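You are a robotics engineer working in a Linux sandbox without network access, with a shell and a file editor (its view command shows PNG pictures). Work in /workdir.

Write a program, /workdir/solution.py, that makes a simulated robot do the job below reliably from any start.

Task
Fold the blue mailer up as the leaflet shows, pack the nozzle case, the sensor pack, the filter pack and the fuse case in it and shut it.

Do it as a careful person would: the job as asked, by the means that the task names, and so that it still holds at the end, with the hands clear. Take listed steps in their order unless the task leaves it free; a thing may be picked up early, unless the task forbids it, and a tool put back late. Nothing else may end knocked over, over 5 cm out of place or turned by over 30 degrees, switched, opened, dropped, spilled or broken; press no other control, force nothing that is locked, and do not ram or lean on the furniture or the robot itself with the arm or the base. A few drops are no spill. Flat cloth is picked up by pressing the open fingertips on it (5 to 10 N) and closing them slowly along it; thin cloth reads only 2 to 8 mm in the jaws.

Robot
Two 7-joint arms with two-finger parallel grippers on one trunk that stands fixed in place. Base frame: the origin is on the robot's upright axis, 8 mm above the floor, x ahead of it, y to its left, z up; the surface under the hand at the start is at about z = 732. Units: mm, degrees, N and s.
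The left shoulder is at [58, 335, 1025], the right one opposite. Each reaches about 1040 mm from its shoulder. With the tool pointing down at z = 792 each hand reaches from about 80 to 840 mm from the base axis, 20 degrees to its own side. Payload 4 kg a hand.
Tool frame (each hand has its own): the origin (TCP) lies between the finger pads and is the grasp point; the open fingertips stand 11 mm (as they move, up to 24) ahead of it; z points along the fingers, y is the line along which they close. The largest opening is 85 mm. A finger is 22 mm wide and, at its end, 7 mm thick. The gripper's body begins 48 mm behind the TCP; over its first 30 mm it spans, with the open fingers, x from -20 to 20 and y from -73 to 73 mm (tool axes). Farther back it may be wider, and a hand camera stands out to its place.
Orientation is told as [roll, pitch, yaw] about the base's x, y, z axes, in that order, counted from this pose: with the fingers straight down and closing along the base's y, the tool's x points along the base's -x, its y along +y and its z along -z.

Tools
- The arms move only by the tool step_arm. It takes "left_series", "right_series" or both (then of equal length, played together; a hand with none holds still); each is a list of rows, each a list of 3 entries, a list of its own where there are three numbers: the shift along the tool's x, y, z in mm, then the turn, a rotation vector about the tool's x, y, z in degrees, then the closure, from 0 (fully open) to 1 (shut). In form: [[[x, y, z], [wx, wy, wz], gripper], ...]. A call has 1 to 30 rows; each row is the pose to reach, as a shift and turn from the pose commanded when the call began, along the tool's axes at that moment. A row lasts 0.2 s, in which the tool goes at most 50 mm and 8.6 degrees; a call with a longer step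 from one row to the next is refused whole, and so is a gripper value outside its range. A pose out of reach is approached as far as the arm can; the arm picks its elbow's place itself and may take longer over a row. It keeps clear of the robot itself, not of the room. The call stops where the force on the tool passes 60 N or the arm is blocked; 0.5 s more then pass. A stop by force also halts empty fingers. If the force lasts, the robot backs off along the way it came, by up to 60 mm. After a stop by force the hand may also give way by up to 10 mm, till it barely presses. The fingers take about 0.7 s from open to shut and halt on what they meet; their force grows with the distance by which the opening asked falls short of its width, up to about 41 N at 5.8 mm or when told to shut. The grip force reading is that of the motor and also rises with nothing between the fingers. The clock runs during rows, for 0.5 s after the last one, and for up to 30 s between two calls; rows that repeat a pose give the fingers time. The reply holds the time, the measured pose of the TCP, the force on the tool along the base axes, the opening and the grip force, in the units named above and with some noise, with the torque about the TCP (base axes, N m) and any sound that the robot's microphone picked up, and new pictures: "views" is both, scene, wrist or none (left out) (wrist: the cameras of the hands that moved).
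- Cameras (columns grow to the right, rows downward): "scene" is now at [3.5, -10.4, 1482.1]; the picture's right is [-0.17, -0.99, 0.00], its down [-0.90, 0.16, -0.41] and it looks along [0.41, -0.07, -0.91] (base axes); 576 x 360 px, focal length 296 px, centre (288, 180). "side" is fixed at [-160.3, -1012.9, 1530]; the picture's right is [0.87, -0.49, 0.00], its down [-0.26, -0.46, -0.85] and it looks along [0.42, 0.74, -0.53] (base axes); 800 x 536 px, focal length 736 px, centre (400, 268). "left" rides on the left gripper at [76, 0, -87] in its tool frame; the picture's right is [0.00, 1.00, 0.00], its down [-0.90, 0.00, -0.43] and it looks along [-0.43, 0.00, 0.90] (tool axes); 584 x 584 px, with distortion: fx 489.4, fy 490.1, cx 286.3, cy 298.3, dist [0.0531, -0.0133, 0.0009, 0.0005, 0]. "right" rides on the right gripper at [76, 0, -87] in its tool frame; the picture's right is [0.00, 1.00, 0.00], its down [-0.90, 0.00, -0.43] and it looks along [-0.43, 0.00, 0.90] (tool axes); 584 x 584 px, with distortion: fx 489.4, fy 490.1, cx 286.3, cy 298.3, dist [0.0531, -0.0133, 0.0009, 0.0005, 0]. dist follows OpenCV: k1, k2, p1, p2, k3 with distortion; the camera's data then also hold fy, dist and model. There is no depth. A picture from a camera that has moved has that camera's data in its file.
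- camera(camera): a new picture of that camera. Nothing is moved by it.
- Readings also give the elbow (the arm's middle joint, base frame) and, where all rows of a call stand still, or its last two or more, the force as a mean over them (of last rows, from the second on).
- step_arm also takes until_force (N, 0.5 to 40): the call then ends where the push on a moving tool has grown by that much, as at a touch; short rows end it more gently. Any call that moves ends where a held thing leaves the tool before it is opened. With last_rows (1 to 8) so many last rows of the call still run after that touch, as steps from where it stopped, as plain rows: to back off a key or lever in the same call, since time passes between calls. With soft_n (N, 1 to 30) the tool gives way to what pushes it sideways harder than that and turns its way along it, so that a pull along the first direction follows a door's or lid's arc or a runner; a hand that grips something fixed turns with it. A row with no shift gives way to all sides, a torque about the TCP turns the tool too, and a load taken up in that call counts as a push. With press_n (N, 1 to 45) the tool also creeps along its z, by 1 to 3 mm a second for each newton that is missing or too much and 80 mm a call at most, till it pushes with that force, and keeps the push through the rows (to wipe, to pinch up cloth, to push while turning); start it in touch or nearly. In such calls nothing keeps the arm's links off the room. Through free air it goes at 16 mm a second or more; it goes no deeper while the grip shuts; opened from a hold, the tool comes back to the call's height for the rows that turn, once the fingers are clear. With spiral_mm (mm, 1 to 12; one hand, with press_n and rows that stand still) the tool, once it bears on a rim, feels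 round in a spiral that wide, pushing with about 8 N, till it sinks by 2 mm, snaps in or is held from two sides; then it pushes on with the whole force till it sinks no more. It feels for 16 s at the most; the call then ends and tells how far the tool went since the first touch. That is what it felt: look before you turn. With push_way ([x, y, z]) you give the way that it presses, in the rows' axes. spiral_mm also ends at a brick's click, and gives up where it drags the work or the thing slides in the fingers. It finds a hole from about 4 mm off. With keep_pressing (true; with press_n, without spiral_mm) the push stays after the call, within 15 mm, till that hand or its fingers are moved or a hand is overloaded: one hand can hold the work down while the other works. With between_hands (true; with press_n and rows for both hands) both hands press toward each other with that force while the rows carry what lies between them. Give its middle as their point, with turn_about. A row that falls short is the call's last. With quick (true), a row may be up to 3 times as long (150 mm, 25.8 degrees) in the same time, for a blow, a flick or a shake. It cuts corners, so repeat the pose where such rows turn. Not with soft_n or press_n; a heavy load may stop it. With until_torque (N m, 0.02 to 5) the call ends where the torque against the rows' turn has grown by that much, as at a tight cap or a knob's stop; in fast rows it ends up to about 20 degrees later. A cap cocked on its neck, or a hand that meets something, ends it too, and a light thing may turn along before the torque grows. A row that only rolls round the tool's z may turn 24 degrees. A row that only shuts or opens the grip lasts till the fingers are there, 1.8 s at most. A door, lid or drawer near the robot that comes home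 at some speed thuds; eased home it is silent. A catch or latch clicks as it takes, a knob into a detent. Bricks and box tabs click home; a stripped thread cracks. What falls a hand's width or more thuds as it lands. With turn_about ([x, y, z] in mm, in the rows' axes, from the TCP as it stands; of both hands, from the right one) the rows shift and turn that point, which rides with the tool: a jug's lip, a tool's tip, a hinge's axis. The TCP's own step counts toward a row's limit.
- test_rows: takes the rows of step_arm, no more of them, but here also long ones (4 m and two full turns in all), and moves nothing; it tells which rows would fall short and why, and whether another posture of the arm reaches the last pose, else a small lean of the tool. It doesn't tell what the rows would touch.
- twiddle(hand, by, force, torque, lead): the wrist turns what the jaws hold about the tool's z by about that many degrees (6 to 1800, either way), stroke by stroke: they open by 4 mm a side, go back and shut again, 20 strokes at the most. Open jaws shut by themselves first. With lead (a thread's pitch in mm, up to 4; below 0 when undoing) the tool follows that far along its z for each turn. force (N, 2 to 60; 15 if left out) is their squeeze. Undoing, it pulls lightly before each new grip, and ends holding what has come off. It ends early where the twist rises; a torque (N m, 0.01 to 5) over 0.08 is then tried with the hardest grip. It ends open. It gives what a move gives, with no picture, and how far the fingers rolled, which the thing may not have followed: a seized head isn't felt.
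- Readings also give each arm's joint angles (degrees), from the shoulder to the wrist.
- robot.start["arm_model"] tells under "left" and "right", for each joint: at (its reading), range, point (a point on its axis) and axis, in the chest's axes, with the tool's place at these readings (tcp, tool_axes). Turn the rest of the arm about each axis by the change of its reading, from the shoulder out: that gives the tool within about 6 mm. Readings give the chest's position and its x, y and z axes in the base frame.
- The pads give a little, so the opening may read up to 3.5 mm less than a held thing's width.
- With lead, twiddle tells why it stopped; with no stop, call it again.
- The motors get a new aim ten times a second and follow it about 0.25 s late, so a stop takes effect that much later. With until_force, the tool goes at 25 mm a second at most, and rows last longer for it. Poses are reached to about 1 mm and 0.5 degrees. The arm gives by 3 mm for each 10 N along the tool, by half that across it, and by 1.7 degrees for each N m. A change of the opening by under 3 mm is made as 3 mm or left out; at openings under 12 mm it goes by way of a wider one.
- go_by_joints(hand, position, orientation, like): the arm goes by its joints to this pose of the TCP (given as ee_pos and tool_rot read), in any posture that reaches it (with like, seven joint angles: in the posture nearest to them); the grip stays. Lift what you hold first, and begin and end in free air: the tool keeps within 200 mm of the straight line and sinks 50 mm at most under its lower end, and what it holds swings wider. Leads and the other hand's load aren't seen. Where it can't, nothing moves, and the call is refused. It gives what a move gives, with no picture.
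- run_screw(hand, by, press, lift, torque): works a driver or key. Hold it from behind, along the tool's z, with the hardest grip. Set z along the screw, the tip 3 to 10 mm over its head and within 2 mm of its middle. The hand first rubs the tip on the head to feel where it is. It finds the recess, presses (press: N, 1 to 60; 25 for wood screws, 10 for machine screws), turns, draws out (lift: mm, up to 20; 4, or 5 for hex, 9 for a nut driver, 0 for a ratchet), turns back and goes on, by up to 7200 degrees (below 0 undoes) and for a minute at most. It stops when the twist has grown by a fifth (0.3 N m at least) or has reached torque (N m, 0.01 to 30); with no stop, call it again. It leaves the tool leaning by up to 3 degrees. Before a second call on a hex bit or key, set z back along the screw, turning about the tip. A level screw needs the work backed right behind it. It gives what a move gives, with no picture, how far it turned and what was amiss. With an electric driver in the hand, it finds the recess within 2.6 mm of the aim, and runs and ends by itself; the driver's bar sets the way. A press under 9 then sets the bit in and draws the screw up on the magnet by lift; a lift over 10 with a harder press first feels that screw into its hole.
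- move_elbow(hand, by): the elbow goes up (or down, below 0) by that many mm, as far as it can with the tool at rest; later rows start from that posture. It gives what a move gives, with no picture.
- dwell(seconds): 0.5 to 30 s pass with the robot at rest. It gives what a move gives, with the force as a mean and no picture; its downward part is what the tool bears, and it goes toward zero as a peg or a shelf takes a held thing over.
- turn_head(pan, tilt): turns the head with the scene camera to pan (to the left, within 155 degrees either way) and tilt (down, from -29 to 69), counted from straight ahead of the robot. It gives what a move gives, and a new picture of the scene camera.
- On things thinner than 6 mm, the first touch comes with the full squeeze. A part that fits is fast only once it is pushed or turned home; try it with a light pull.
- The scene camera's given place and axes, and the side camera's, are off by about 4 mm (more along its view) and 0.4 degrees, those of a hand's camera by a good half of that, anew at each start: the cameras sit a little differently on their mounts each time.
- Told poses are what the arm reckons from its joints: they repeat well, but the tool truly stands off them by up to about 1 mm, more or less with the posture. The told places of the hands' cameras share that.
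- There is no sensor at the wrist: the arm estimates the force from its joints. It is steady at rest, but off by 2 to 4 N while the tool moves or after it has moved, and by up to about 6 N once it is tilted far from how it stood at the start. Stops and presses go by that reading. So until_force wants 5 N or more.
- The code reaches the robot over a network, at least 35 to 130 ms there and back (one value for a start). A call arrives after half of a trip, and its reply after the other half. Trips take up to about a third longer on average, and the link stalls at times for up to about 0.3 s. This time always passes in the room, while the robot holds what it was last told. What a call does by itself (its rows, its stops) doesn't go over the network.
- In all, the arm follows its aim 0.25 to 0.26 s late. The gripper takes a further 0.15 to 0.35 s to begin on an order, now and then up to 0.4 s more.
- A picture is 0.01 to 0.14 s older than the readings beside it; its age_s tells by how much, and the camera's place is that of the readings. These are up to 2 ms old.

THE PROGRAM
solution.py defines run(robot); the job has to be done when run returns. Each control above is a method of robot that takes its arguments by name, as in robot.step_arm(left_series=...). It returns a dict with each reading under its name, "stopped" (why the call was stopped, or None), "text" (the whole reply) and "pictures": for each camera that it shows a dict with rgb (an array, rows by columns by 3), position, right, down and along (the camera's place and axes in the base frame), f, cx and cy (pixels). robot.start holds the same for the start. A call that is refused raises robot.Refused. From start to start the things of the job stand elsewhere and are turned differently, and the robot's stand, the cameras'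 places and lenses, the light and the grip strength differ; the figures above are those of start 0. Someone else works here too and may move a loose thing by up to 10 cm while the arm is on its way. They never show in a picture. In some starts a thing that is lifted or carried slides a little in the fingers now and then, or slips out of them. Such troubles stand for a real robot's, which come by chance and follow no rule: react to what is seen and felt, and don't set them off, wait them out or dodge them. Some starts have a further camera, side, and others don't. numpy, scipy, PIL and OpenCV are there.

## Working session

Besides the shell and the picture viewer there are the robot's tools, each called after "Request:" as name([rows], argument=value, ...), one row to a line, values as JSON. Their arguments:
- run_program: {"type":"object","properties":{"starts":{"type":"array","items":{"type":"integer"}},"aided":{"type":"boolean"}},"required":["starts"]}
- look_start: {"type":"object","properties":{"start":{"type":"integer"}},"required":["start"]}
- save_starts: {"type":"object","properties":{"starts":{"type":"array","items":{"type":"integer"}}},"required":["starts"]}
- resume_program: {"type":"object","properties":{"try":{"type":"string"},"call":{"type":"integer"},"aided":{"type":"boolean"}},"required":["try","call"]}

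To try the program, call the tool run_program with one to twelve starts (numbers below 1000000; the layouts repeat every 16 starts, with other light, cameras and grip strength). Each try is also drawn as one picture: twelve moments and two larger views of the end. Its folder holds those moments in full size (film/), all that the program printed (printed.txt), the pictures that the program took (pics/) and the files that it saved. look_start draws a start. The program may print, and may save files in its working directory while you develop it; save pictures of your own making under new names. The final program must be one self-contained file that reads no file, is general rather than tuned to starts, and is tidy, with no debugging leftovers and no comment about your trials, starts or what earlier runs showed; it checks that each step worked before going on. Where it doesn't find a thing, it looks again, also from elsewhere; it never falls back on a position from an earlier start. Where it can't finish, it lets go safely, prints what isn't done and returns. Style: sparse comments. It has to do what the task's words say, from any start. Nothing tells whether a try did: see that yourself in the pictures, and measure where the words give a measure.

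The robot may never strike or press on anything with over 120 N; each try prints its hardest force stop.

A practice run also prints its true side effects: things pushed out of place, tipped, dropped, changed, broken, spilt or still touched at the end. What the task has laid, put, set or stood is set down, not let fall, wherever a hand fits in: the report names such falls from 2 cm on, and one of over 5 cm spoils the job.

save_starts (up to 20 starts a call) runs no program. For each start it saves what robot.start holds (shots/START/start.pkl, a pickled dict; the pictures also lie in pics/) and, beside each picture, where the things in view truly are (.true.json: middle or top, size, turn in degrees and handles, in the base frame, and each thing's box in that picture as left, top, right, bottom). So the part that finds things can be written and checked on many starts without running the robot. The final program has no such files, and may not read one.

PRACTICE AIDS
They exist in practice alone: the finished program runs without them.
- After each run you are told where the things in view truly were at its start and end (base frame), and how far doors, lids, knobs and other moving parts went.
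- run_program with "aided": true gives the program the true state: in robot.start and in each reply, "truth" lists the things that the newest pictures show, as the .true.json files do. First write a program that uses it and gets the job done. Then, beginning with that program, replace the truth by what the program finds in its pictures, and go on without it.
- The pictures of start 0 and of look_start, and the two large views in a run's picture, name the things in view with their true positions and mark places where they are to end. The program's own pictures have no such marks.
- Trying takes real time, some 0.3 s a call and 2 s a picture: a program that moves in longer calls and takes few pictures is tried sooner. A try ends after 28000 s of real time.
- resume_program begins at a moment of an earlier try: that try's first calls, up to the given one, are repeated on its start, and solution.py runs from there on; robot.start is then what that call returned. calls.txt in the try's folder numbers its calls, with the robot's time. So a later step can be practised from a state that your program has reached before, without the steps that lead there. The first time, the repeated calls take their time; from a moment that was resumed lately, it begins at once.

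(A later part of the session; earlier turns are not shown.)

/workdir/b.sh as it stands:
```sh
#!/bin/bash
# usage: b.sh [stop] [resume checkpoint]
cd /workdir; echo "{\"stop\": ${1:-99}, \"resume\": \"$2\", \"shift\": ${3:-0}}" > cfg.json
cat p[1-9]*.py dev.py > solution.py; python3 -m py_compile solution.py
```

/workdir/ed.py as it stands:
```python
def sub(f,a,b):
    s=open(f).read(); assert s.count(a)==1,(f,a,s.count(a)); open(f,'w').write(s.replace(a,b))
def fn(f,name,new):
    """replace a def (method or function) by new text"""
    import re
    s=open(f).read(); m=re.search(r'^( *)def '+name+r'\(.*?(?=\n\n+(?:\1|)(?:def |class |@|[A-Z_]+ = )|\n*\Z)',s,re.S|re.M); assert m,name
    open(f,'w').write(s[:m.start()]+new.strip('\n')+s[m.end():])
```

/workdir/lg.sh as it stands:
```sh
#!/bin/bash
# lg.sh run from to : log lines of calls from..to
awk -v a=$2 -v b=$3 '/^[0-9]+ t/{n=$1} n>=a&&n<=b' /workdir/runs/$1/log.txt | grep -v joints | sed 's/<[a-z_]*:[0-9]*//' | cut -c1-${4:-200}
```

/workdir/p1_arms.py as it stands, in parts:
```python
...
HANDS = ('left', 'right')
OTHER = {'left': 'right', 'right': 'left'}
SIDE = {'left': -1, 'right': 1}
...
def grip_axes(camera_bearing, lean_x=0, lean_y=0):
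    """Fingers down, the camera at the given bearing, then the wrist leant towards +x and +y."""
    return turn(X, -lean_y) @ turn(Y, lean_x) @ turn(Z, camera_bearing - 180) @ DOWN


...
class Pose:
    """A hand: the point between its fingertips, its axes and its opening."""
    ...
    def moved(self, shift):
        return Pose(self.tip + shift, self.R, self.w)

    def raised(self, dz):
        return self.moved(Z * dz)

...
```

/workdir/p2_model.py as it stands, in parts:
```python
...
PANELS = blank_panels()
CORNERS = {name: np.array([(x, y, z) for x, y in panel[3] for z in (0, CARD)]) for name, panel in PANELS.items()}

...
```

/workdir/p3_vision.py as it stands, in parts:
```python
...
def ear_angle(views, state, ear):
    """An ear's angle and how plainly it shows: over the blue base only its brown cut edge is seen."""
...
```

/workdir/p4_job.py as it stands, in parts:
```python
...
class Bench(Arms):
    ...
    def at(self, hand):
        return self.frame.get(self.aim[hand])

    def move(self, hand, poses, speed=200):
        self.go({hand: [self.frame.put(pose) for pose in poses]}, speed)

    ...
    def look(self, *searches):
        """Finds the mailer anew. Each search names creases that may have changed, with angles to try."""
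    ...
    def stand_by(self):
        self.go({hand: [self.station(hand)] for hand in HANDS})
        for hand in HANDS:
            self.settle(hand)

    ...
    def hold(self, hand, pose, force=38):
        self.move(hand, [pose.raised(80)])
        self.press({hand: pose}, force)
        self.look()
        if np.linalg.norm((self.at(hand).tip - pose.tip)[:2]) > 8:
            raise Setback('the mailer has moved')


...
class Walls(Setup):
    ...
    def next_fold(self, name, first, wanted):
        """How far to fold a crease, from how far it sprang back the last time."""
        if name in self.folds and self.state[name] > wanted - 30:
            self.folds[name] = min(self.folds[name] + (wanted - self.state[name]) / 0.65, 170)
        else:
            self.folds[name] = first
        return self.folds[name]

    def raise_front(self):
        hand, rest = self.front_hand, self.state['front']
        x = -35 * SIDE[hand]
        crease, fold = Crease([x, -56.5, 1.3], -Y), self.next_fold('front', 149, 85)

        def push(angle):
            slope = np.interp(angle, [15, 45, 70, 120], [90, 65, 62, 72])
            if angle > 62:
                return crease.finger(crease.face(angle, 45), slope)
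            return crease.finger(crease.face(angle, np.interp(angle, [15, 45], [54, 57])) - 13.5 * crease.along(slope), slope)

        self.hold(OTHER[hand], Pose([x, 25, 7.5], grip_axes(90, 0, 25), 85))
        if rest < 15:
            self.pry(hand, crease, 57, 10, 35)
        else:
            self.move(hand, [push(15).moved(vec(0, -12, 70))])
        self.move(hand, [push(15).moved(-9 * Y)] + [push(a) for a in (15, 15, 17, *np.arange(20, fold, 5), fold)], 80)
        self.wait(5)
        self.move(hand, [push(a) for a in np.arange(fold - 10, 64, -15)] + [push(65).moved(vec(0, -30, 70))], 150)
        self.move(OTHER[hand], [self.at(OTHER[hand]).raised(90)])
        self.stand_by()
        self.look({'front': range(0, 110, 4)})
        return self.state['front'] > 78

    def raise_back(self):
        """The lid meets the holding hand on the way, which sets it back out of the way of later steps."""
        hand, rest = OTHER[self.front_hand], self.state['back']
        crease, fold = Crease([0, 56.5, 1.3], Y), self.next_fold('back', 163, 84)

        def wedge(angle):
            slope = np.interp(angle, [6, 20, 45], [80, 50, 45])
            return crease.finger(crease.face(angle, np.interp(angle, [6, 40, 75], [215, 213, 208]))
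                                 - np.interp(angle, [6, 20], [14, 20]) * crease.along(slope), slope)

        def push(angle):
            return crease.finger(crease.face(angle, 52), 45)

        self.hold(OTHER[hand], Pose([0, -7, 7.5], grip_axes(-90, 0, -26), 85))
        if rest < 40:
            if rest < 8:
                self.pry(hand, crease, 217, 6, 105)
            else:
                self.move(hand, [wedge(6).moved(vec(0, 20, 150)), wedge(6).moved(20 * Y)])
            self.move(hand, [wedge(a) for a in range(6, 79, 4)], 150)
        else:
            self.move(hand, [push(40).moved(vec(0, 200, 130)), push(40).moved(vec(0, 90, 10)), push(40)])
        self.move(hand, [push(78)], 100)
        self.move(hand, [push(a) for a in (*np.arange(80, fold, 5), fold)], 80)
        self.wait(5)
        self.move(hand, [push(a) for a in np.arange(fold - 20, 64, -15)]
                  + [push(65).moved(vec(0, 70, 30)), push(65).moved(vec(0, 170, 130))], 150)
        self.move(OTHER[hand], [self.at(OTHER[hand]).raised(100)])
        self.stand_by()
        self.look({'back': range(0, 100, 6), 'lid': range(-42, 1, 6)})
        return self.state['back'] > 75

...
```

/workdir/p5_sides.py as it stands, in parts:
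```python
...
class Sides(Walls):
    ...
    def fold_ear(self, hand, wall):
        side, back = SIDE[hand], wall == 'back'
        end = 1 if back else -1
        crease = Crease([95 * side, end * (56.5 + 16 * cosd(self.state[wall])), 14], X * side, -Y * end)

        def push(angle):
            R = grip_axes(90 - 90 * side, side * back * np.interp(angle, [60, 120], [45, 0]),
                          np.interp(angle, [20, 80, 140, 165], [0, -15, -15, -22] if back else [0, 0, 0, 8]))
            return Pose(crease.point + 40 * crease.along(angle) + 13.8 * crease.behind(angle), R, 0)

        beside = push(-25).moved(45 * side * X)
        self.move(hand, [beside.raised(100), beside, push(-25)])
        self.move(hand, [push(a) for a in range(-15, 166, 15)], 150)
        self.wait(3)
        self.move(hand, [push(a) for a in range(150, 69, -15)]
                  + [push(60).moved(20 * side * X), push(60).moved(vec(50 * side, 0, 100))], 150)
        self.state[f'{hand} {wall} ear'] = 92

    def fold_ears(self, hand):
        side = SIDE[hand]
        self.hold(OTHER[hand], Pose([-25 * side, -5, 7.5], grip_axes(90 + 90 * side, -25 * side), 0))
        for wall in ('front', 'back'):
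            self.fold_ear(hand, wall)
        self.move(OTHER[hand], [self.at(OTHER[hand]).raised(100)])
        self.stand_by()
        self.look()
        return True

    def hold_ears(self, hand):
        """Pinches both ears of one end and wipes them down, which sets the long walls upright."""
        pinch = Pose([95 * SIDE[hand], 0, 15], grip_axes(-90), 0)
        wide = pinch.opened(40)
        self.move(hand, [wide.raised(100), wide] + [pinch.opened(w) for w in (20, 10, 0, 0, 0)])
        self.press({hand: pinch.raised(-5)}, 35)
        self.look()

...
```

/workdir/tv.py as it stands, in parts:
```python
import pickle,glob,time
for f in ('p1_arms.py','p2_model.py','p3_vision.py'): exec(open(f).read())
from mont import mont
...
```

```bash
cd /workdir && python3 - <<'E'
from ed import *
sub('p4_job.py',"self.next_fold('front', 149, 85)","self.next_fold('front', 146, 83)")
sub('p4_job.py',"self.next_fold('back', 163, 84)","self.next_fold('back', 154, 82)")
sub('p4_job.py',"Pose([0, -7, 7.5], grip_axes(-90, 0, -26), 85)","Pose([0, -9, 7], grip_axes(-90, 0, -22), 85)")
sub('p4_job.py',"""        self.look({'back': range(0, 100, 6), 'lid': range(-42, 1, 6)})
        return self.state['back'] > 75""","""        self.look({'back': range(0, 100, 6), 'lid': range(-42, 1, 6)}, *({ear: range(-54, 1, 6)} for ear in EARS))
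        return self.state['back'] > 74""")
sub('p2_model.py',"CORNERS = ","EARS = [name for name in PANELS if 'ear' in name]\nCORNERS = ")
sub('p5_sides.py',"""        beside = push(-25).moved(45 * side * X)
        self.move(hand, [beside.raised(100), beside, push(-25)])
        self.move(hand, [push(a) for a in range(-15, 166, 15)], 150)
""","""        first = min(self.state[f'{hand} {wall} ear'], 45) - 25
        beside = push(first).moved(45 * side * X)
        self.move(hand, [beside.raised(100), beside, push(first)])
        self.move(hand, [push(a) for a in range(-75, 166, 15) if a > first], 150)
""")
fn('p5_sides.py','fold_ears','''
    def fold_ears(self, hand):
        side, ears = SIDE[hand], [ear for ear in EARS if hand in ear]
        self.hold(OTHER[hand], Pose([-25 * side, -5, 7.5], grip_axes(90 + 90 * side, -25 * side), 0))
        for wall in ('back', 'front'):
            self.fold_ear(hand, wall)
        self.move(OTHER[hand], [self.at(OTHER[hand]).raised(100)])
        self.stand_by()
        self.look(*({ear: range(-54, 61, 6)} for ear in ears))
        for ear in ears:
            angle, plainness = ear_angle([self.views[camera] for camera in HANDS], self.state, ear)
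            self.state[ear] = angle if plainness > 0.45 else min(self.state[ear], 60)
        return min(self.state[ear] for ear in ears) > 85
''')
sub('p5_sides.py',"pinch = Pose([95 * SIDE[hand], 0, 15], grip_axes(-90), 0)","pinch = Pose([95 * SIDE[hand], 0, 18], grip_axes(-90), 0)")
E
./b.sh
```

```text
(no output)
```

Request:
run_program(starts=[13,12], aided=true)

```text
start 13: the program ran to its end; ended at 683 s after 419 calls; force stops 0; side effects: none; picture: runs/056_start13/film.png
truly, at the start (base frame, mm): blue mailer middle [507.0, 91.0, 738.0], turned -179.0 degrees; nozzle case middle [687.0, 251.0, 745.0], turned -117.0 degrees; blue mailer inside top [507.0, 87.0, 740.0], turned -179.0 degrees; sensor pack middle [491.0, 280.0, 745.0], turned -47.0 degrees; filter pack middle [645.0, -293.0, 745.0], turned -80.0 degrees; fuse case middle [362.0, -270.0, 745.0], turned 20.0 degrees; blue mailer tuck flap middle [512.0, -157.0, 738.0], turned to -0.0 degrees (shut 90.0, open 0.0); blue mailer lid middle [510.0, -77.0, 738.0], turned to -0.0 degrees (shut 90.0, open 0.0); blue mailer right lid wing middle [402.0, -80.0, 738.0], turned to 0.0 degrees (shut 90.0, open 0.0); blue mailer left lid wing middle [618.0, -76.0, 738.0], turned to 0.0 degrees (shut 90.0, open 0.0); blue mailer front wall middle [505.0, 176.0, 738.0], turned to 0.0 degrees (shut 90.0, open 0.0); blue mailer back wall middle [508.0, 6.0, 738.0], turned to -0.0 degrees (shut 90.0, open 0.0); blue mailer right front ear middle [385.0, 173.0, 738.0], turned to -0.0 degrees (shut 90.0, open 0.0); blue mailer right back ear middle [389.0, 5.0, 738.0], turned to 0.0 degrees (shut 90.0, open 0.0); blue mailer left front ear middle [625.0, 178.0, 738.0], turned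 to -0.0 degrees (shut 90.0, open 0.0); blue mailer left back ear middle [628.0, 10.0, 738.0], turned to 0.0 degrees (shut 90.0, open 0.0)
truly, at the end (base frame, mm): blue mailer middle [425.0, -10.0, 738.0], turned -89.0 degrees; nozzle case middle [427.0, 49.0, 748.0], turned -177.0 degrees; blue mailer inside top [429.0, -10.0, 740.0], turned -89.0 degrees; sensor pack middle [428.0, -74.0, 748.0], turned 179.0 degrees; filter pack middle [452.0, -14.0, 748.0], turned 91.0 degrees; fuse case middle [407.0, -16.0, 748.0], turned -89.0 degrees; blue mailer right wall top middle [426.0, -106.0, 796.0], turned to 81.9 degrees (shut 90.0, open 0.0); blue mailer left wall top middle [423.0, 85.0, 796.0], turned to 81.8 degrees (shut 90.0, open 0.0); blue mailer right lid wing middle [427.0, -98.0, 772.0], turned to 89.7 degrees (shut 90.0, open 0.0); blue mailer left lid wing middle [424.0, 77.0, 772.0], turned to 90.0 degrees (shut 90.0, open 0.0); blue mailer right outer wall middle [426.0, -109.0, 767.0], turned to 89.6 degrees (shut 90.0, open 0.0); blue mailer right inner wall middle [426.0, -102.0, 768.0], turned to 97.3 degrees (shut 90.0, open 0.0); blue mailer left outer wall middle [423.0, 88.0, 767.0], turned to 89.6 degrees (shut 90.0, open 0.0); blue mailer left inner wall middle [423.0, 81.0, 768.0], turned to 97.4 degrees (shut 90.0, open 0.0); blue mailer right front ear middle [394.0, -106.0, 766.0], turned to 89.5 degrees (shut 90.0, open 0.0); blue mailer left front ear middle [391.0, 84.0, 766.0], turned to 89.5 degrees (shut 90.0, open 0.0)
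truly, parts that move: blue mailer tuck flap turns from 90 (shut) to 0 (open) degrees: -0 at the start, -0 to 105.4 on the way, 88 at the end; blue mailer lid turns from 90 (shut) to 0 (open) degrees: -0 at the start, -53.6 to 91.5 on the way, 91.5 at the end; blue mailer right lid wing turns from 90 (shut) to 0 (open) degrees: 0 at the start, 0 to 161.1 on the way, 89.7 at the end; blue mailer left lid wing turns from 90 (shut) to 0 (open) degrees: 0 at the start, 0 to 161.4 on the way, 90 at the end; blue mailer front wall turns from 90 (shut) to 0 (open) degrees: 0 at the start, 0 to 141.8 on the way, 89.5 at the end; blue mailer back wall turns from 90 (shut) to 0 (open) degrees: -0 at the start, -0 to 145.8 on the way, 90.9 at the end; blue mailer right front ear turns from 90 (shut) to 0 (open) degrees: -0 at the start, -14.6 to 162.5 on the way, 89.5 at the end; blue mailer right back ear turns from 90 (shut) to 0 (open) degrees: 0 at the start, -26 to 161.3 on the way, 89.5 at the end
held nozzle case [ 1.1 -0.3 -6. ] 0.36827711164323773
{'nozzle case': array([-42.,   3.,   3.])}
held sensor pack [ 0.9 -0.7 -6. ] 0.05893376876565526
{'nozzle case': array([-56.,   3.,   3.]), 'sensor pack': array([62.,  3.,  3.])}
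held filter pack [ 1.2 -0.9 -6. ] -0.16995602761949158
{'nozzle case': array([-58.,   3.,   3.]), 'filter pack': array([ 4., 27.,  3.]), 'sensor pack': array([63.,  3.,  3.])}
Setback: the fuse case is not in the fingers
held fuse case [ 0.8 -1.2 -6. ] -0.11261456128244163
{'filter pack': array([ 4., 26.,  3.]), 'nozzle case': array([-58.,   3.,   3.]), 'sensor pack': array([65.,  3.,  3.]), 'fuse case': array([  6., -18.,   3.])}
tries 0:1@29 1:3@55 2:2@77 3:1@99 4:1@122 5:1@131 6:1@152 7:1@173 8:1@206 9:1@231 10:1@243 11:1@255 12:1@272 13:1@294 14:1@318 15:1@341 16:2@384 17:1@419

start 12: the program ran to its end; ended at 795 s after 488 calls; force stops 0; side effects: spare sensor was dropped, not set down; spare fuses was dropped, not set down; sensor pack was let fall 6 cm into its place; fuse case was let fall 6 cm into its place; picture: runs/056_start12/film.png
truly, at the start (base frame, mm): blue mailer middle [523.0, 98.0, 734.0], turned 107.0 degrees; nozzle case middle [352.0, 352.0, 741.0], turned 169.0 degrees; blue mailer inside top [520.0, 96.0, 736.0], turned 107.0 degrees; sensor pack middle [491.0, 456.0, 741.0], turned 135.0 degrees; filter pack middle [368.0, -182.0, 741.0], turned -10.0 degrees; fuse case middle [450.0, -196.0, 741.0], turned -168.0 degrees; blue mailer right inner wall middle [469.0, 280.0, 734.0], turned to 0.0 degrees (shut 90.0, open 0.0); blue mailer right wall top middle [478.0, 250.0, 734.0], turned to 0.0 degrees (shut 90.0, open 0.0); blue mailer right front ear middle [569.0, 236.0, 734.0], turned to -0.0 degrees (shut 90.0, open 0.0); blue mailer right outer wall middle [487.0, 219.0, 734.0], turned to -0.0 degrees (shut 90.0, open 0.0); blue mailer left lid wing middle [392.0, -54.0, 734.0], turned to 0.0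 degrees (shut 90.0, open 0.0); blue mailer lid middle [362.0, 49.0, 734.0], turned to -0.0 degrees (shut 90.0, open 0.0); blue mailer left back ear middle [477.0, -41.0, 734.0], turned to 0.0 degrees (shut 90.0, open 0.0); blue mailer tuck flap middle [286.0, 27.0, 734.0], turned to -0.0 degrees (shut 90.0, open 0.0); blue mailer right back ear middle [409.0, 188.0, 734.0], turned to 0.0 degrees (shut 90.0, open 0.0); blue mailer back wall middle [442.0, 73.0, 734.0], turned to -0.0 degrees (shut 90.0, open 0.0)
truly, at the end (base frame, mm): blue mailer middle [494.0, -349.0, 734.0], turned -66.0 degrees; nozzle case middle [444.0, -294.0, 744.0], turned 24.0 degrees; blue mailer inside top [498.0, -348.0, 736.0], turned -66.0 degrees; sensor pack middle [499.0, -407.0, 744.0], turned -156.0 degrees; filter pack middle [517.0, -343.0, 744.0], turned 114.0 degrees; fuse case middle [482.0, -360.0, 744.0], turned 114.0 degrees; blue mailer left lid wing middle [518.0, -243.0, 850.0], turned to 89.5 degrees (shut 90.0, open 0.0); blue mailer right lid wing middle [589.0, -402.0, 850.0], turned to 90.7 degrees (shut 90.0, open 0.0); blue mailer tuck flap middle [588.0, -308.0, 912.0], turned to 43.5 degrees (shut 90.0, open 0.0); blue mailer right wall top middle [533.0, -436.0, 791.0], turned to 92.9 degrees (shut 90.0, open 0.0); blue mailer left wall top middle [456.0, -262.0, 792.0], turned to 82.2 degrees (shut 90.0, open 0.0); blue mailer right front ear middle [504.0, -449.0, 761.0], turned to 89.5 degrees (shut 90.0, open 0.0); blue mailer lid middle [570.0, -316.0, 839.0], turned to -28.0 degrees (shut 90.0, open 0.0); blue mailer right outer wall middle [534.0, -439.0, 763.0], turned to 89.5 degrees (shut 90.0, open 0.0); blue mailer right inner wall middle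 [531.0, -433.0, 763.0], turned to 86.4 degrees (shut 90.0, open 0.0); blue mailer left back ear middle [485.0, -250.0, 761.0], turned to 89.5 degrees (shut 90.0, open 0.0)
truly, parts that move: blue mailer right inner wall turns from 90 (shut) to 0 (open) degrees: 0 at the start, 0 to 108.1 on the way, 86.4 at the end; blue mailer right wall top turns from 90 (shut) to 0 (open) degrees: 0 at the start, 0 to 98.4 on the way, 92.9 at the end; blue mailer right front ear turns from 90 (shut) to 0 (open) degrees: -0 at the start, -14.9 to 164.4 on the way, 89.5 at the end; blue mailer right outer wall turns from 90 (shut) to 0 (open) degrees: -0 at the start, -0 to 90.4 on the way, 89.5 at the end; blue mailer left lid wing turns from 90 (shut) to 0 (open) degrees: 0 at the start, 0 to 160.5 on the way, 89.5 at the end; blue mailer lid turns from 90 (shut) to 0 (open) degrees: -0 at the start, -55 to 24.9 on the way, -28 at the end; blue mailer left back ear turns from 90 (shut) to 0 (open) degrees: 0 at the start, -27.9 to 157.4 on the way, 89.5 at the end; blue mailer tuck flap turns from 90 (shut) to 0 (open) degrees: -0 at the start, -0 to 93.9 on the way, 43.5 at the end
held nozzle case [-0.8 -3.6 -6. ] -0.45501332138996986
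{'nozzle case': array([-45.,   1.,   3.])}
Setback: the sensor pack is not in the fingers
Setback: a pose is out of reach
held sensor pack [-1.  -1.1 -6. ] -9.744288702420263
{'nozzle case': array([-57.,  24.,   3.]), 'sensor pack': array([61., -1.,  3.])}
Setback: the filter pack is not in the fingers
held filter pack [-0.7 -3.  -6. ] -9.37378488259526
{'filter pack': array([ 4., 24.,  3.])}
Setback: a pose is out of reach
Setback: the fuse case is not in the fingers
Setback: the fuse case is not in sight
FAILED the fuse case is packed
tries 0:1@30 1:3@51 2:6@112 3:1@135 4:1@159 5:1@168 6:1@189 7:1@210 8:1@243 9:1@268 10:1@280 11:1@292 12:1@310 13:1@333 14:3@395 15:2@436 16:3@489
```

View /workdir/runs/056_start13/film.png

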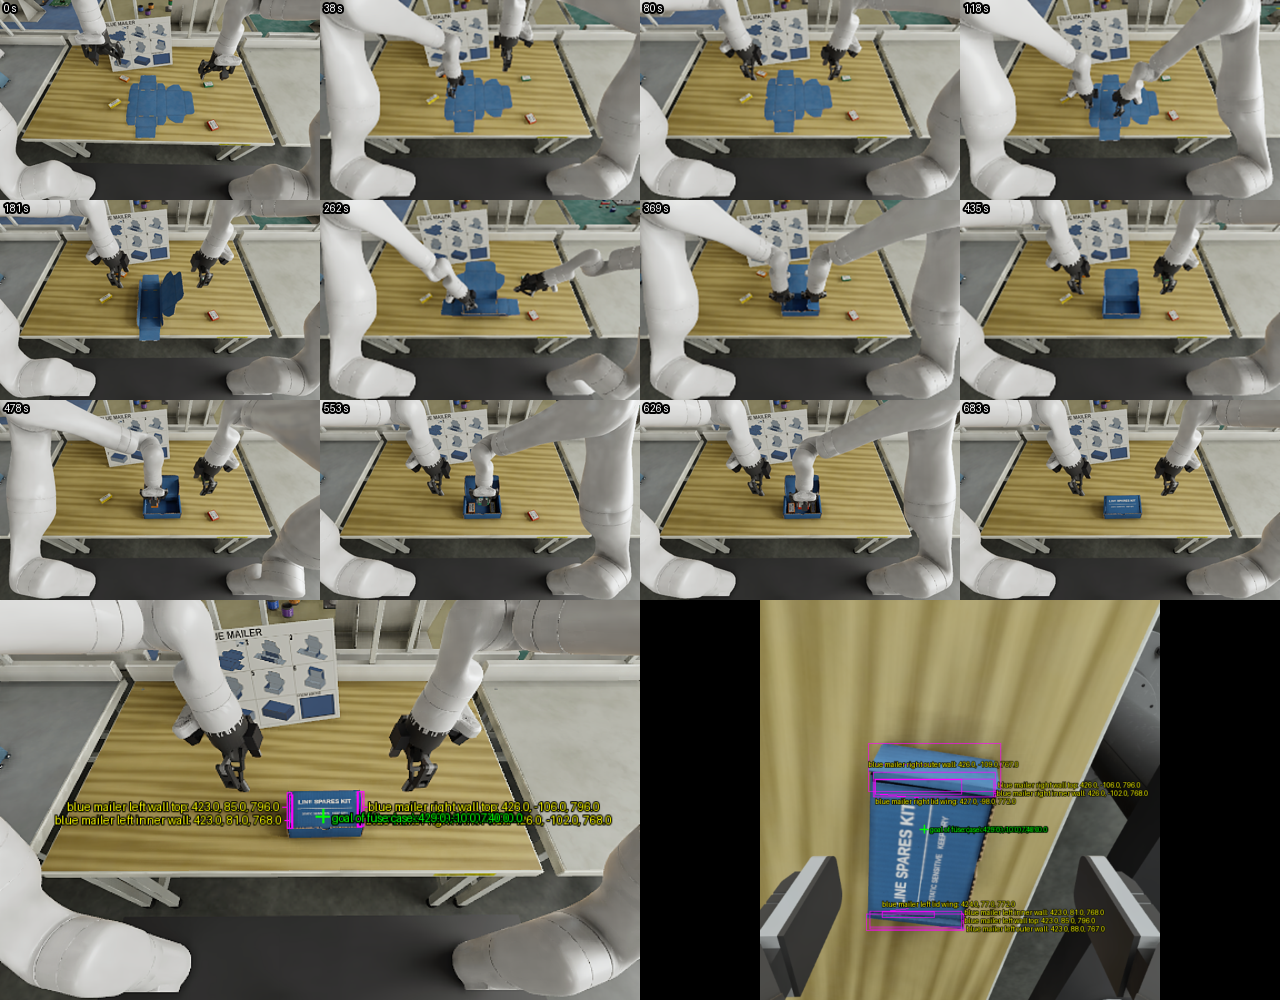

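```bash
cd /workdir; mkdir -p keep && cp p[1-9]*.py keep/ && ./lg.sh 056_start13 173 272 190 | grep -v 'press:\|feel:\|stand_by'
```

```text
175 t290 hold_ears:4 |r 94.9,-0.4,18.6 w2.7 F-1,2,1 M0,1 y0 back=72 front=74 Lfe=92 lid=-27 Rbe=90 Rfe=90
  LOOK 183 438.8,0.1,736.3 -90.1 err 0.1,1.2,0.3 0.1 mis 0.001,0.007,0.049 front=95/92 back=88/88 lid=-26/-27 flap=0/1 Lfe=96/92 Lbe=96/91 Rfe=92/91 Rbe=91/91 0.3s
184 t296 lift_side:16 |l -236.1,-0.4,70.5 w0.0 F-0,2,-1 M0,1 y0 back=88 front=92 Rbe=91 Rfe=91
187 t303 lift_side:20 |l -184.3,-0.4,57.6 w0.0 F-4,1,-1 M0,1 y0 back=88 front=92 Li=16 Lo=10 Lt=48 Rbe=91 Rfe=91
188 t305 lift_side:21 |l -234.9,-0.9,3.4 w0.0 F-1,2,0 M0,1 y0 back=88 front=92 Li=5 Lo=1 Lt=22 Rbe=91 Rfe=91
189 t307 lift_side:22 |l -188.4,-0.1,28.0 w0.0 F-4,-0,-2 M0,1 y0 back=88 front=92 Li=8 Lo=8 Lt=32 Rbe=91 Rfe=91
190 t308 lift_side:23 |l -164.2,-1.0,56.8 w0.0 F-5,1,-2 M0,1 y0 Lbe=91 Lfe=92 Li=11 Lo=30 Lt=39 Rbe=91 Rfe=91
191 t310 lift_side:24 |l -110.4,-0.6,79.9 w0.0 F-5,1,0 M0,1 y0 Lbe=91 Lfe=92 Li=10 Lo=70 Lt=38 Rbe=91 Rfe=91
192 t312 lift_side:25 |l -73.5,-0.5,71.2 w0.0 F-2,0,2 M0,1 y0 Lbe=91 Lfe=92 Li=14 Lo=90 Lt=61 Rbe=91 Rfe=91
193 t313 fold_side:9 |r 95.2,-0.1,3.9 w2.7 F-1,1,0 M0,0 y-1 Lbe=91 Lfe=92 Li=14 Lo=90 Lt=62 Rbe=90 Rfe=90
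194 t316 roll_side:3 |l -62.2,-0.4,69.3 w0.0 F-2,2,1 M0,-2 y1 Lbe=91 Lfe=92 Li=13 Lo=90 Lt=69 Rbe=90 Rfe=90
195 t319 roll_side:5 |l -77.2,-0.2,39.4 w45.9 F-1,2,3 M0,-2 y1 Lbe=91 Lfe=92 Li=18 Lo=90 Lt=99 Rbe=90 Rfe=90
196 t324 roll_side:8 |l -96.9,0.8,19.1 w14.3 F1,3,4 M1,-1 y0 Lbe=90 Lfe=90 Li=105 Lo=90 Lt=75 Rbe=91 Rfe=91
197 t327 roll_side:10 |l -92.4,0.2,66.5 w0.0 F-1,1,-1 M0,-1 y0 Lbe=90 Lfe=90 Li=101 Lo=90 Lt=78 Rbe=90 Rfe=90
    >> 198 heard: click, click
198 t328 roll_side:11 |l -91.7,-0.3,60.4 w0.0 F-3,-2,13 M0,-1 y0 Lbe=90 Lfe=90 Li=98 Lo=90 Lt=81 Rbe=90 Rfe=90
199 t329 roll_side:12 |l -92.7,-1.0,121.4 w0.0 F-2,1,-3 M0,-1 y0 back=87 front=91 Li=98 Lt=81 Rbe=90 Rfe=90
200 t332 fold_side:12 |r 94.5,0.6,95.5 w30.0 F-1,1,-1 M0,-1 y0 Lbe=90 Lfe=90 Li=98 Lo=90 Lt=81 Rbe=90 Rfe=90
  LOOK 205 437.4,-0.1,736.3 -89.9 err -0.1,0.6,0.3 -0.1 mis 0.002,0.006,0.005 front=93/91 back=87/87 lid=-26/-27 Lo=90/90 Lt=82/81 Li=98/98 Lfe=96/90 Lbe=95/90 Rfe=92/90 Rbe=92/90 0.3s
== CHECKPOINT 9 call 206: the right side is locked
207 t347 hold_side:2 |l -94.6,-0.5,35.7 w9.7 F-4,-3,18 M1,1 y-0 back=88 front=91 Lbe=90 Lfe=90 Li=99 Lo=90 Lt=82 lid=-27
  LOOK 210 438.1,-0.5,736.3 -89.9 err 0.5,-0.1,0.3 -0.1 mis 0.001,0.003,0.004 front=94/91 back=88/88 lid=-26/-27 Lo=89/90 Lt=82/82 Li=98/99 Lfe=96/90 Lbe=95/90 Rfe=92/90 Rbe=92/90 0.2s
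211 t349 lift_side:16 |r 236.1,-0.7,69.9 w0.0 F-2,1,1 M0,-0 y-0 back=88 front=91 Lbe=90 Lfe=90 Li=99 Lo=90 Lt=82
214 t356 lift_side:20 |r 185.1,-0.4,57.8 w0.0 F-0,1,-1 M-1,1 y-0 Lbe=90 Lfe=90 Li=99 Lo=90 Lt=82 Rbe=90 Ri=3 Rt=10
215 t358 lift_side:21 |r 234.9,-0.3,3.4 w0.0 F-2,2,3 M-1,1 y-0 front=91 Lbe=90 Lfe=90 Li=99 Lo=90 Lt=82 Ri=3 Rt=10
216 t360 lift_side:22 |r 188.9,-0.2,28.1 w0.0 F1,-1,0 M-1,1 y-0 front=91 Lbe=90 Lfe=90 Li=99 Lo=90 Lt=82 Ri=11 Ro=12 Rt=24
217 t361 lift_side:23 |r 164.3,-0.2,57.4 w0.0 F2,0,-1 M-1,1 y-0 Lbe=90 Lfe=90 Li=99 Lo=90 Lt=82 Rbe=90 Ri=11 Ro=36 Rt=25
218 t364 lift_side:24 |r 111.0,0.3,79.5 w0.0 F1,0,-1 M-1,1 y-0 Lbe=90 Lfe=90 Li=99 Lo=90 Lt=82 Rbe=90 Rfe=90 Ri=9 Ro=78 Rt=20
219 t366 lift_side:25 |r 73.7,0.4,71.7 w0.0 F0,-1,3 M-1,1 y-0 Lbe=90 Lfe=90 Li=99 Lo=90 Lt=82 Rbe=90 Rfe=90 Ri=16 Ro=90 Rt=58
220 t369 roll_side:3 |r 63.3,0.3,69.3 w0.0 F-1,2,3 M-1,1 y-0 Lbe=90 Lfe=90 Li=99 Lo=90 Lt=82 Rbe=90 Rfe=90 Ri=14 Ro=90 Rt=67
221 t371 roll_side:5 |r 76.8,0.2,39.6 w45.9 F-1,1,5 M-1,1 y-0 Lbe=90 Lfe=90 Li=99 Lo=90 Lt=82 Rbe=90 Rfe=90 Ri=19 Ro=90 Rt=98
222 t375 roll_side:8 |r 96.8,1.4,18.9 w14.3 F-2,0,5 M-1,2 y-0 Lbe=90 Lfe=90 Li=99 Lo=90 Lt=82 Rbe=90 Rfe=90 Ri=106 Ro=90 Rt=75
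223 t379 roll_side:10 |r 92.9,0.5,66.2 w0.0 F-2,2,2 M0,2 y-0 Lbe=90 Lfe=90 Li=99 Lo=90 Lt=82 Rbe=90 Rfe=90 Ri=102 Ro=90 Rt=77
    >> 224 heard: click, click
224 t380 roll_side:11 |r 91.7,0.6,60.4 w0.0 F-1,-0,16 M0,2 y-0 Lbe=90 Lfe=90 Li=99 Lo=90 Lt=82 Rbe=90 Rfe=90 Ri=97 Ro=90 Rt=82
225 t381 roll_side:12 |r 93.2,0.3,121.4 w0.0 F-2,2,0 M0,2 y-0 front=91 Lbe=90 Lfe=90 Li=99 Lo=90 Lt=82 Ri=97 Rt=82
226 t384 fold_side:12 |l -94.8,-0.1,125.5 w30.5 F-1,2,-1 M0,2 y-0 Li=98 Lo=90 Lt=82 Rbe=90 Rfe=90 Ri=97 Ro=90 Rt=82
  LOOK 230 438.9,-1.3,736.3 -89.7 err -0.3,1.1,0.3 -0.3 mis 0.001,0.004,0.003 front=93/91 back=89/88 lid=-25/-27 Lo=90/90 Lt=82/82 Li=98/98 Lfe=96/90 Lbe=95/90 Ro=90/90 Rt=82/82 Ri=98/97 Rfe
== CHECKPOINT 10 call 231: the left wing is bent
232 t391 bend_wing:6 |l -200.6,119.3,216.3 w0.0 F-2,-1,-1 M-0,1 y-0 Lt=82 lid=-27 Rbe=90 Rfe=90 Ri=97 Ro=90 Rt=82 flap=1
233 t395 bend_wing:7 |r 45.3,76.7,155.7 w3.5 F-1,1,3 M3,-12 y-0 back=90 lid=-19 Rbe=90 Rfe=90 Ri=97 Ro=90 Rt=82 flap=6
234 t397 bend_wing:8 |l -110.3,93.6,116.0 w0.0 F-2,1,-1 M3,-12 y-0 back=90 Lbe=90 Li=98 Lo=90 Lt=82 lid=-19 Rt=82 flap=6
235 t400 bend_wing:9 |l -59.1,45.5,126.4 w0.0 F-4,-2,0 M5,-9 y-0 back=91 Lbe=90 Lfe=90 Li=98 Lw=161 Lo=90 Lt=82 lid=-18 flap=6
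236 t402 wait |l -58.9,45.7,126.3 w0.0 F-3,-2,-0 |r 46.8,78.0,156.1 w3.5 F1,1,5 M5,-9 y-0 back=91 Lbe=90 Lfe=90 Li=98 Lw=161 Lo=90 Lt=82 lid=-18 flap=6
237 t405 bend_wing:11 |l -188.9,52.0,225.4 w0.0 F-1,1,-2 M4,-8 y-0 back=91 Lw=90 lid=-18 Rbe=90 Rfe=90 Ri=97 Ro=90 Rt=82 flap=5
238 t408 bend_wing:12 |r 45.6,133.7,223.9 w54.8 F-1,0,1 M4,-8 y-0 back=91 Lbe=90 Lw=90 Lo=90 Lt=82 lid=-22 Rbe=90 Rt=82 flap=1
  LOOK 242 430.4,-4.9,736.3 -89.9 err 0.1,0.6,0.3 -0.1 mis 0.001,0.014,0.005 front=93/91 back=90/91 lid=-21/-22 flap=0/1 Lo=90/90 Lt=82/82 Li=98/98 Lfe=96/90 Lbe=95/90 Lw=98/90 Ro=90/90 Rt=8
== CHECKPOINT 11 call 243: the right wing is bent
244 t416 bend_wing:6 |r 200.1,118.3,215.6 w0.0 F-0,1,1 M0,1 y-0 Lbe=90 Lfe=90 Li=98 Lw=90 Lo=90 Lt=82 lid=-22 Rt=82 flap=1
245 t420 bend_wing:7 |l -44.1,76.1,155.6 w3.2 F-1,2,0 M0,-7 y-0 back=91 Lbe=90 Lfe=90 Li=98 Lw=90 Lo=90 Lt=82 lid=-17 flap=4
246 t421 bend_wing:8 |r 110.7,94.0,115.1 w0.0 F0,1,-0 M0,-7 y-0 back=91 Lw=90 Lt=82 lid=-17 Rbe=90 Ri=97 Ro=90 Rt=82 flap=4
247 t424 bend_wing:9 |r 59.3,45.6,126.3 w0.0 F1,-1,2 M-2,-5 y-0 back=91 Lw=90 lid=-16 Rbe=90 Rfe=90 Ri=97 Rw=161 Ro=90 Rt=82 flap=4
248 t427 wait |l -45.9,77.5,155.7 w3.2 F-3,2,1 |r 59.0,45.6,126.1 w0.0 F0,-1,2 M-2,-5 y-0 back=91 Lw=90 lid=-16 Rbe=90 Rfe=90 Ri=97 Rw=161 Ro=90 Rt=82 flap=4
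249 t430 bend_wing:11 |r 188.9,51.4,225.1 w0.0 F-1,1,1 M-1,-4 y-0 back=91 Lbe=90 Lfe=90 Li=98 Lw=90 Lo=90 Lt=82 lid=-16 Rw=90 flap=3
250 t432 bend_wing:12 |l -44.9,116.9,230.6 w54.8 F-1,1,-2 M0,-6 y-0 back=91 Lbe=90 Lw=90 Lt=82 lid=-22 Rbe=90 Rw=90 Ro=90 Rt=82 flap=1
  LOOK 254 423.2,-5.2,736.3 -89.4 err -0.2,0.8,0.3 -0.6 mis 0.002,0.014,0.005 front=93/91 back=91/91 lid=-23/-22 flap=0/1 Lo=90/90 Lt=82/82 Li=98/98 Lfe=96/90 Lbe=95/90 Lw=93/90 Ro=90/90 Rt=
== CHECKPOINT 12 call 255: the flap is bent
256 t438 hold:1 |l -103.1,-5.8,138.9 w60.5 F-2,1,-0 M-0,1 y-1 front=91 Lbe=90 Lfe=90 Li=98 Lw=90 Lo=90 Lt=82 lid=-22 Rw=90 flap=1
  LOOK 262 423.3,-5.1,736.3 -89.5 err -0.1,0.7,0.3 -0.5 mis 0.002,0.018,0.006 front=93/91 back=91/91 lid=-23/-22 flap=0/1 Lo=90/90 Lt=82/82 Li=98/98 Lfe=96/90 Lbe=95/90 Lw=92/90 Ro=90/90 Rt=
263 t448 bend_flap:4 |r 44.8,111.0,170.0 w2.7 F-0,-1,2 M-0,1 y-1 front=91 Lbe=91 Lfe=90 Li=98 Lw=90 Lo=90 Lt=82 lid=-26 Rw=90 flap=7
264 t454 bend_flap:5 |r 45.1,92.6,162.9 w3.2 F-1,2,4 M-0,2 y0 front=91 Lbe=91 Lfe=90 Li=98 Lw=90 Lo=90 Lt=82 lid=-24 Rw=90 flap=94
265 t457 wait |l -103.0,-4.1,56.2 w62.9 F-5,-3,28 |r 45.1,93.3,162.8 w3.2 F-3,2,4 M-0,2 y0 front=91 Lbe=91 Lfe=90 Li=98 Lw=90 Lo=90 Lt=82 lid=-25 Rw=90 flap=95
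266 t460 bend_flap:7 |r 45.7,83.2,228.6 w40.5 F-3,2,-0 M-0,2 y0 back=90 front=91 Lbe=91 Lfe=90 Li=98 Lw=90 Lo=90 Lt=82 Rw=90 flap=52
267 t461 bend_flap:8 |l -103.1,-5.1,123.7 w85.0 F-2,1,-2 M3,2 y0 front=91 Lbe=90 Lfe=90 Li=98 Lw=90 Lo=90 Lt=82 lid=-22 Rw=90 flap=51
  LOOK 271 423.8,-8.8,736.3 -88.9 err -0.8,1.2,0.3 -0.1 mis 0.006,0.011,0.011 front=93/91 back=90/90 lid=-23/-22 flap=55/51 Lo=90/90 Lt=82/82 Li=98/98 Lfe=96/90 Lbe=95/90 Lw=94/90 Ro=91/90 R
== CHECKPOINT 13 call 272: the nozzle case is packed
```

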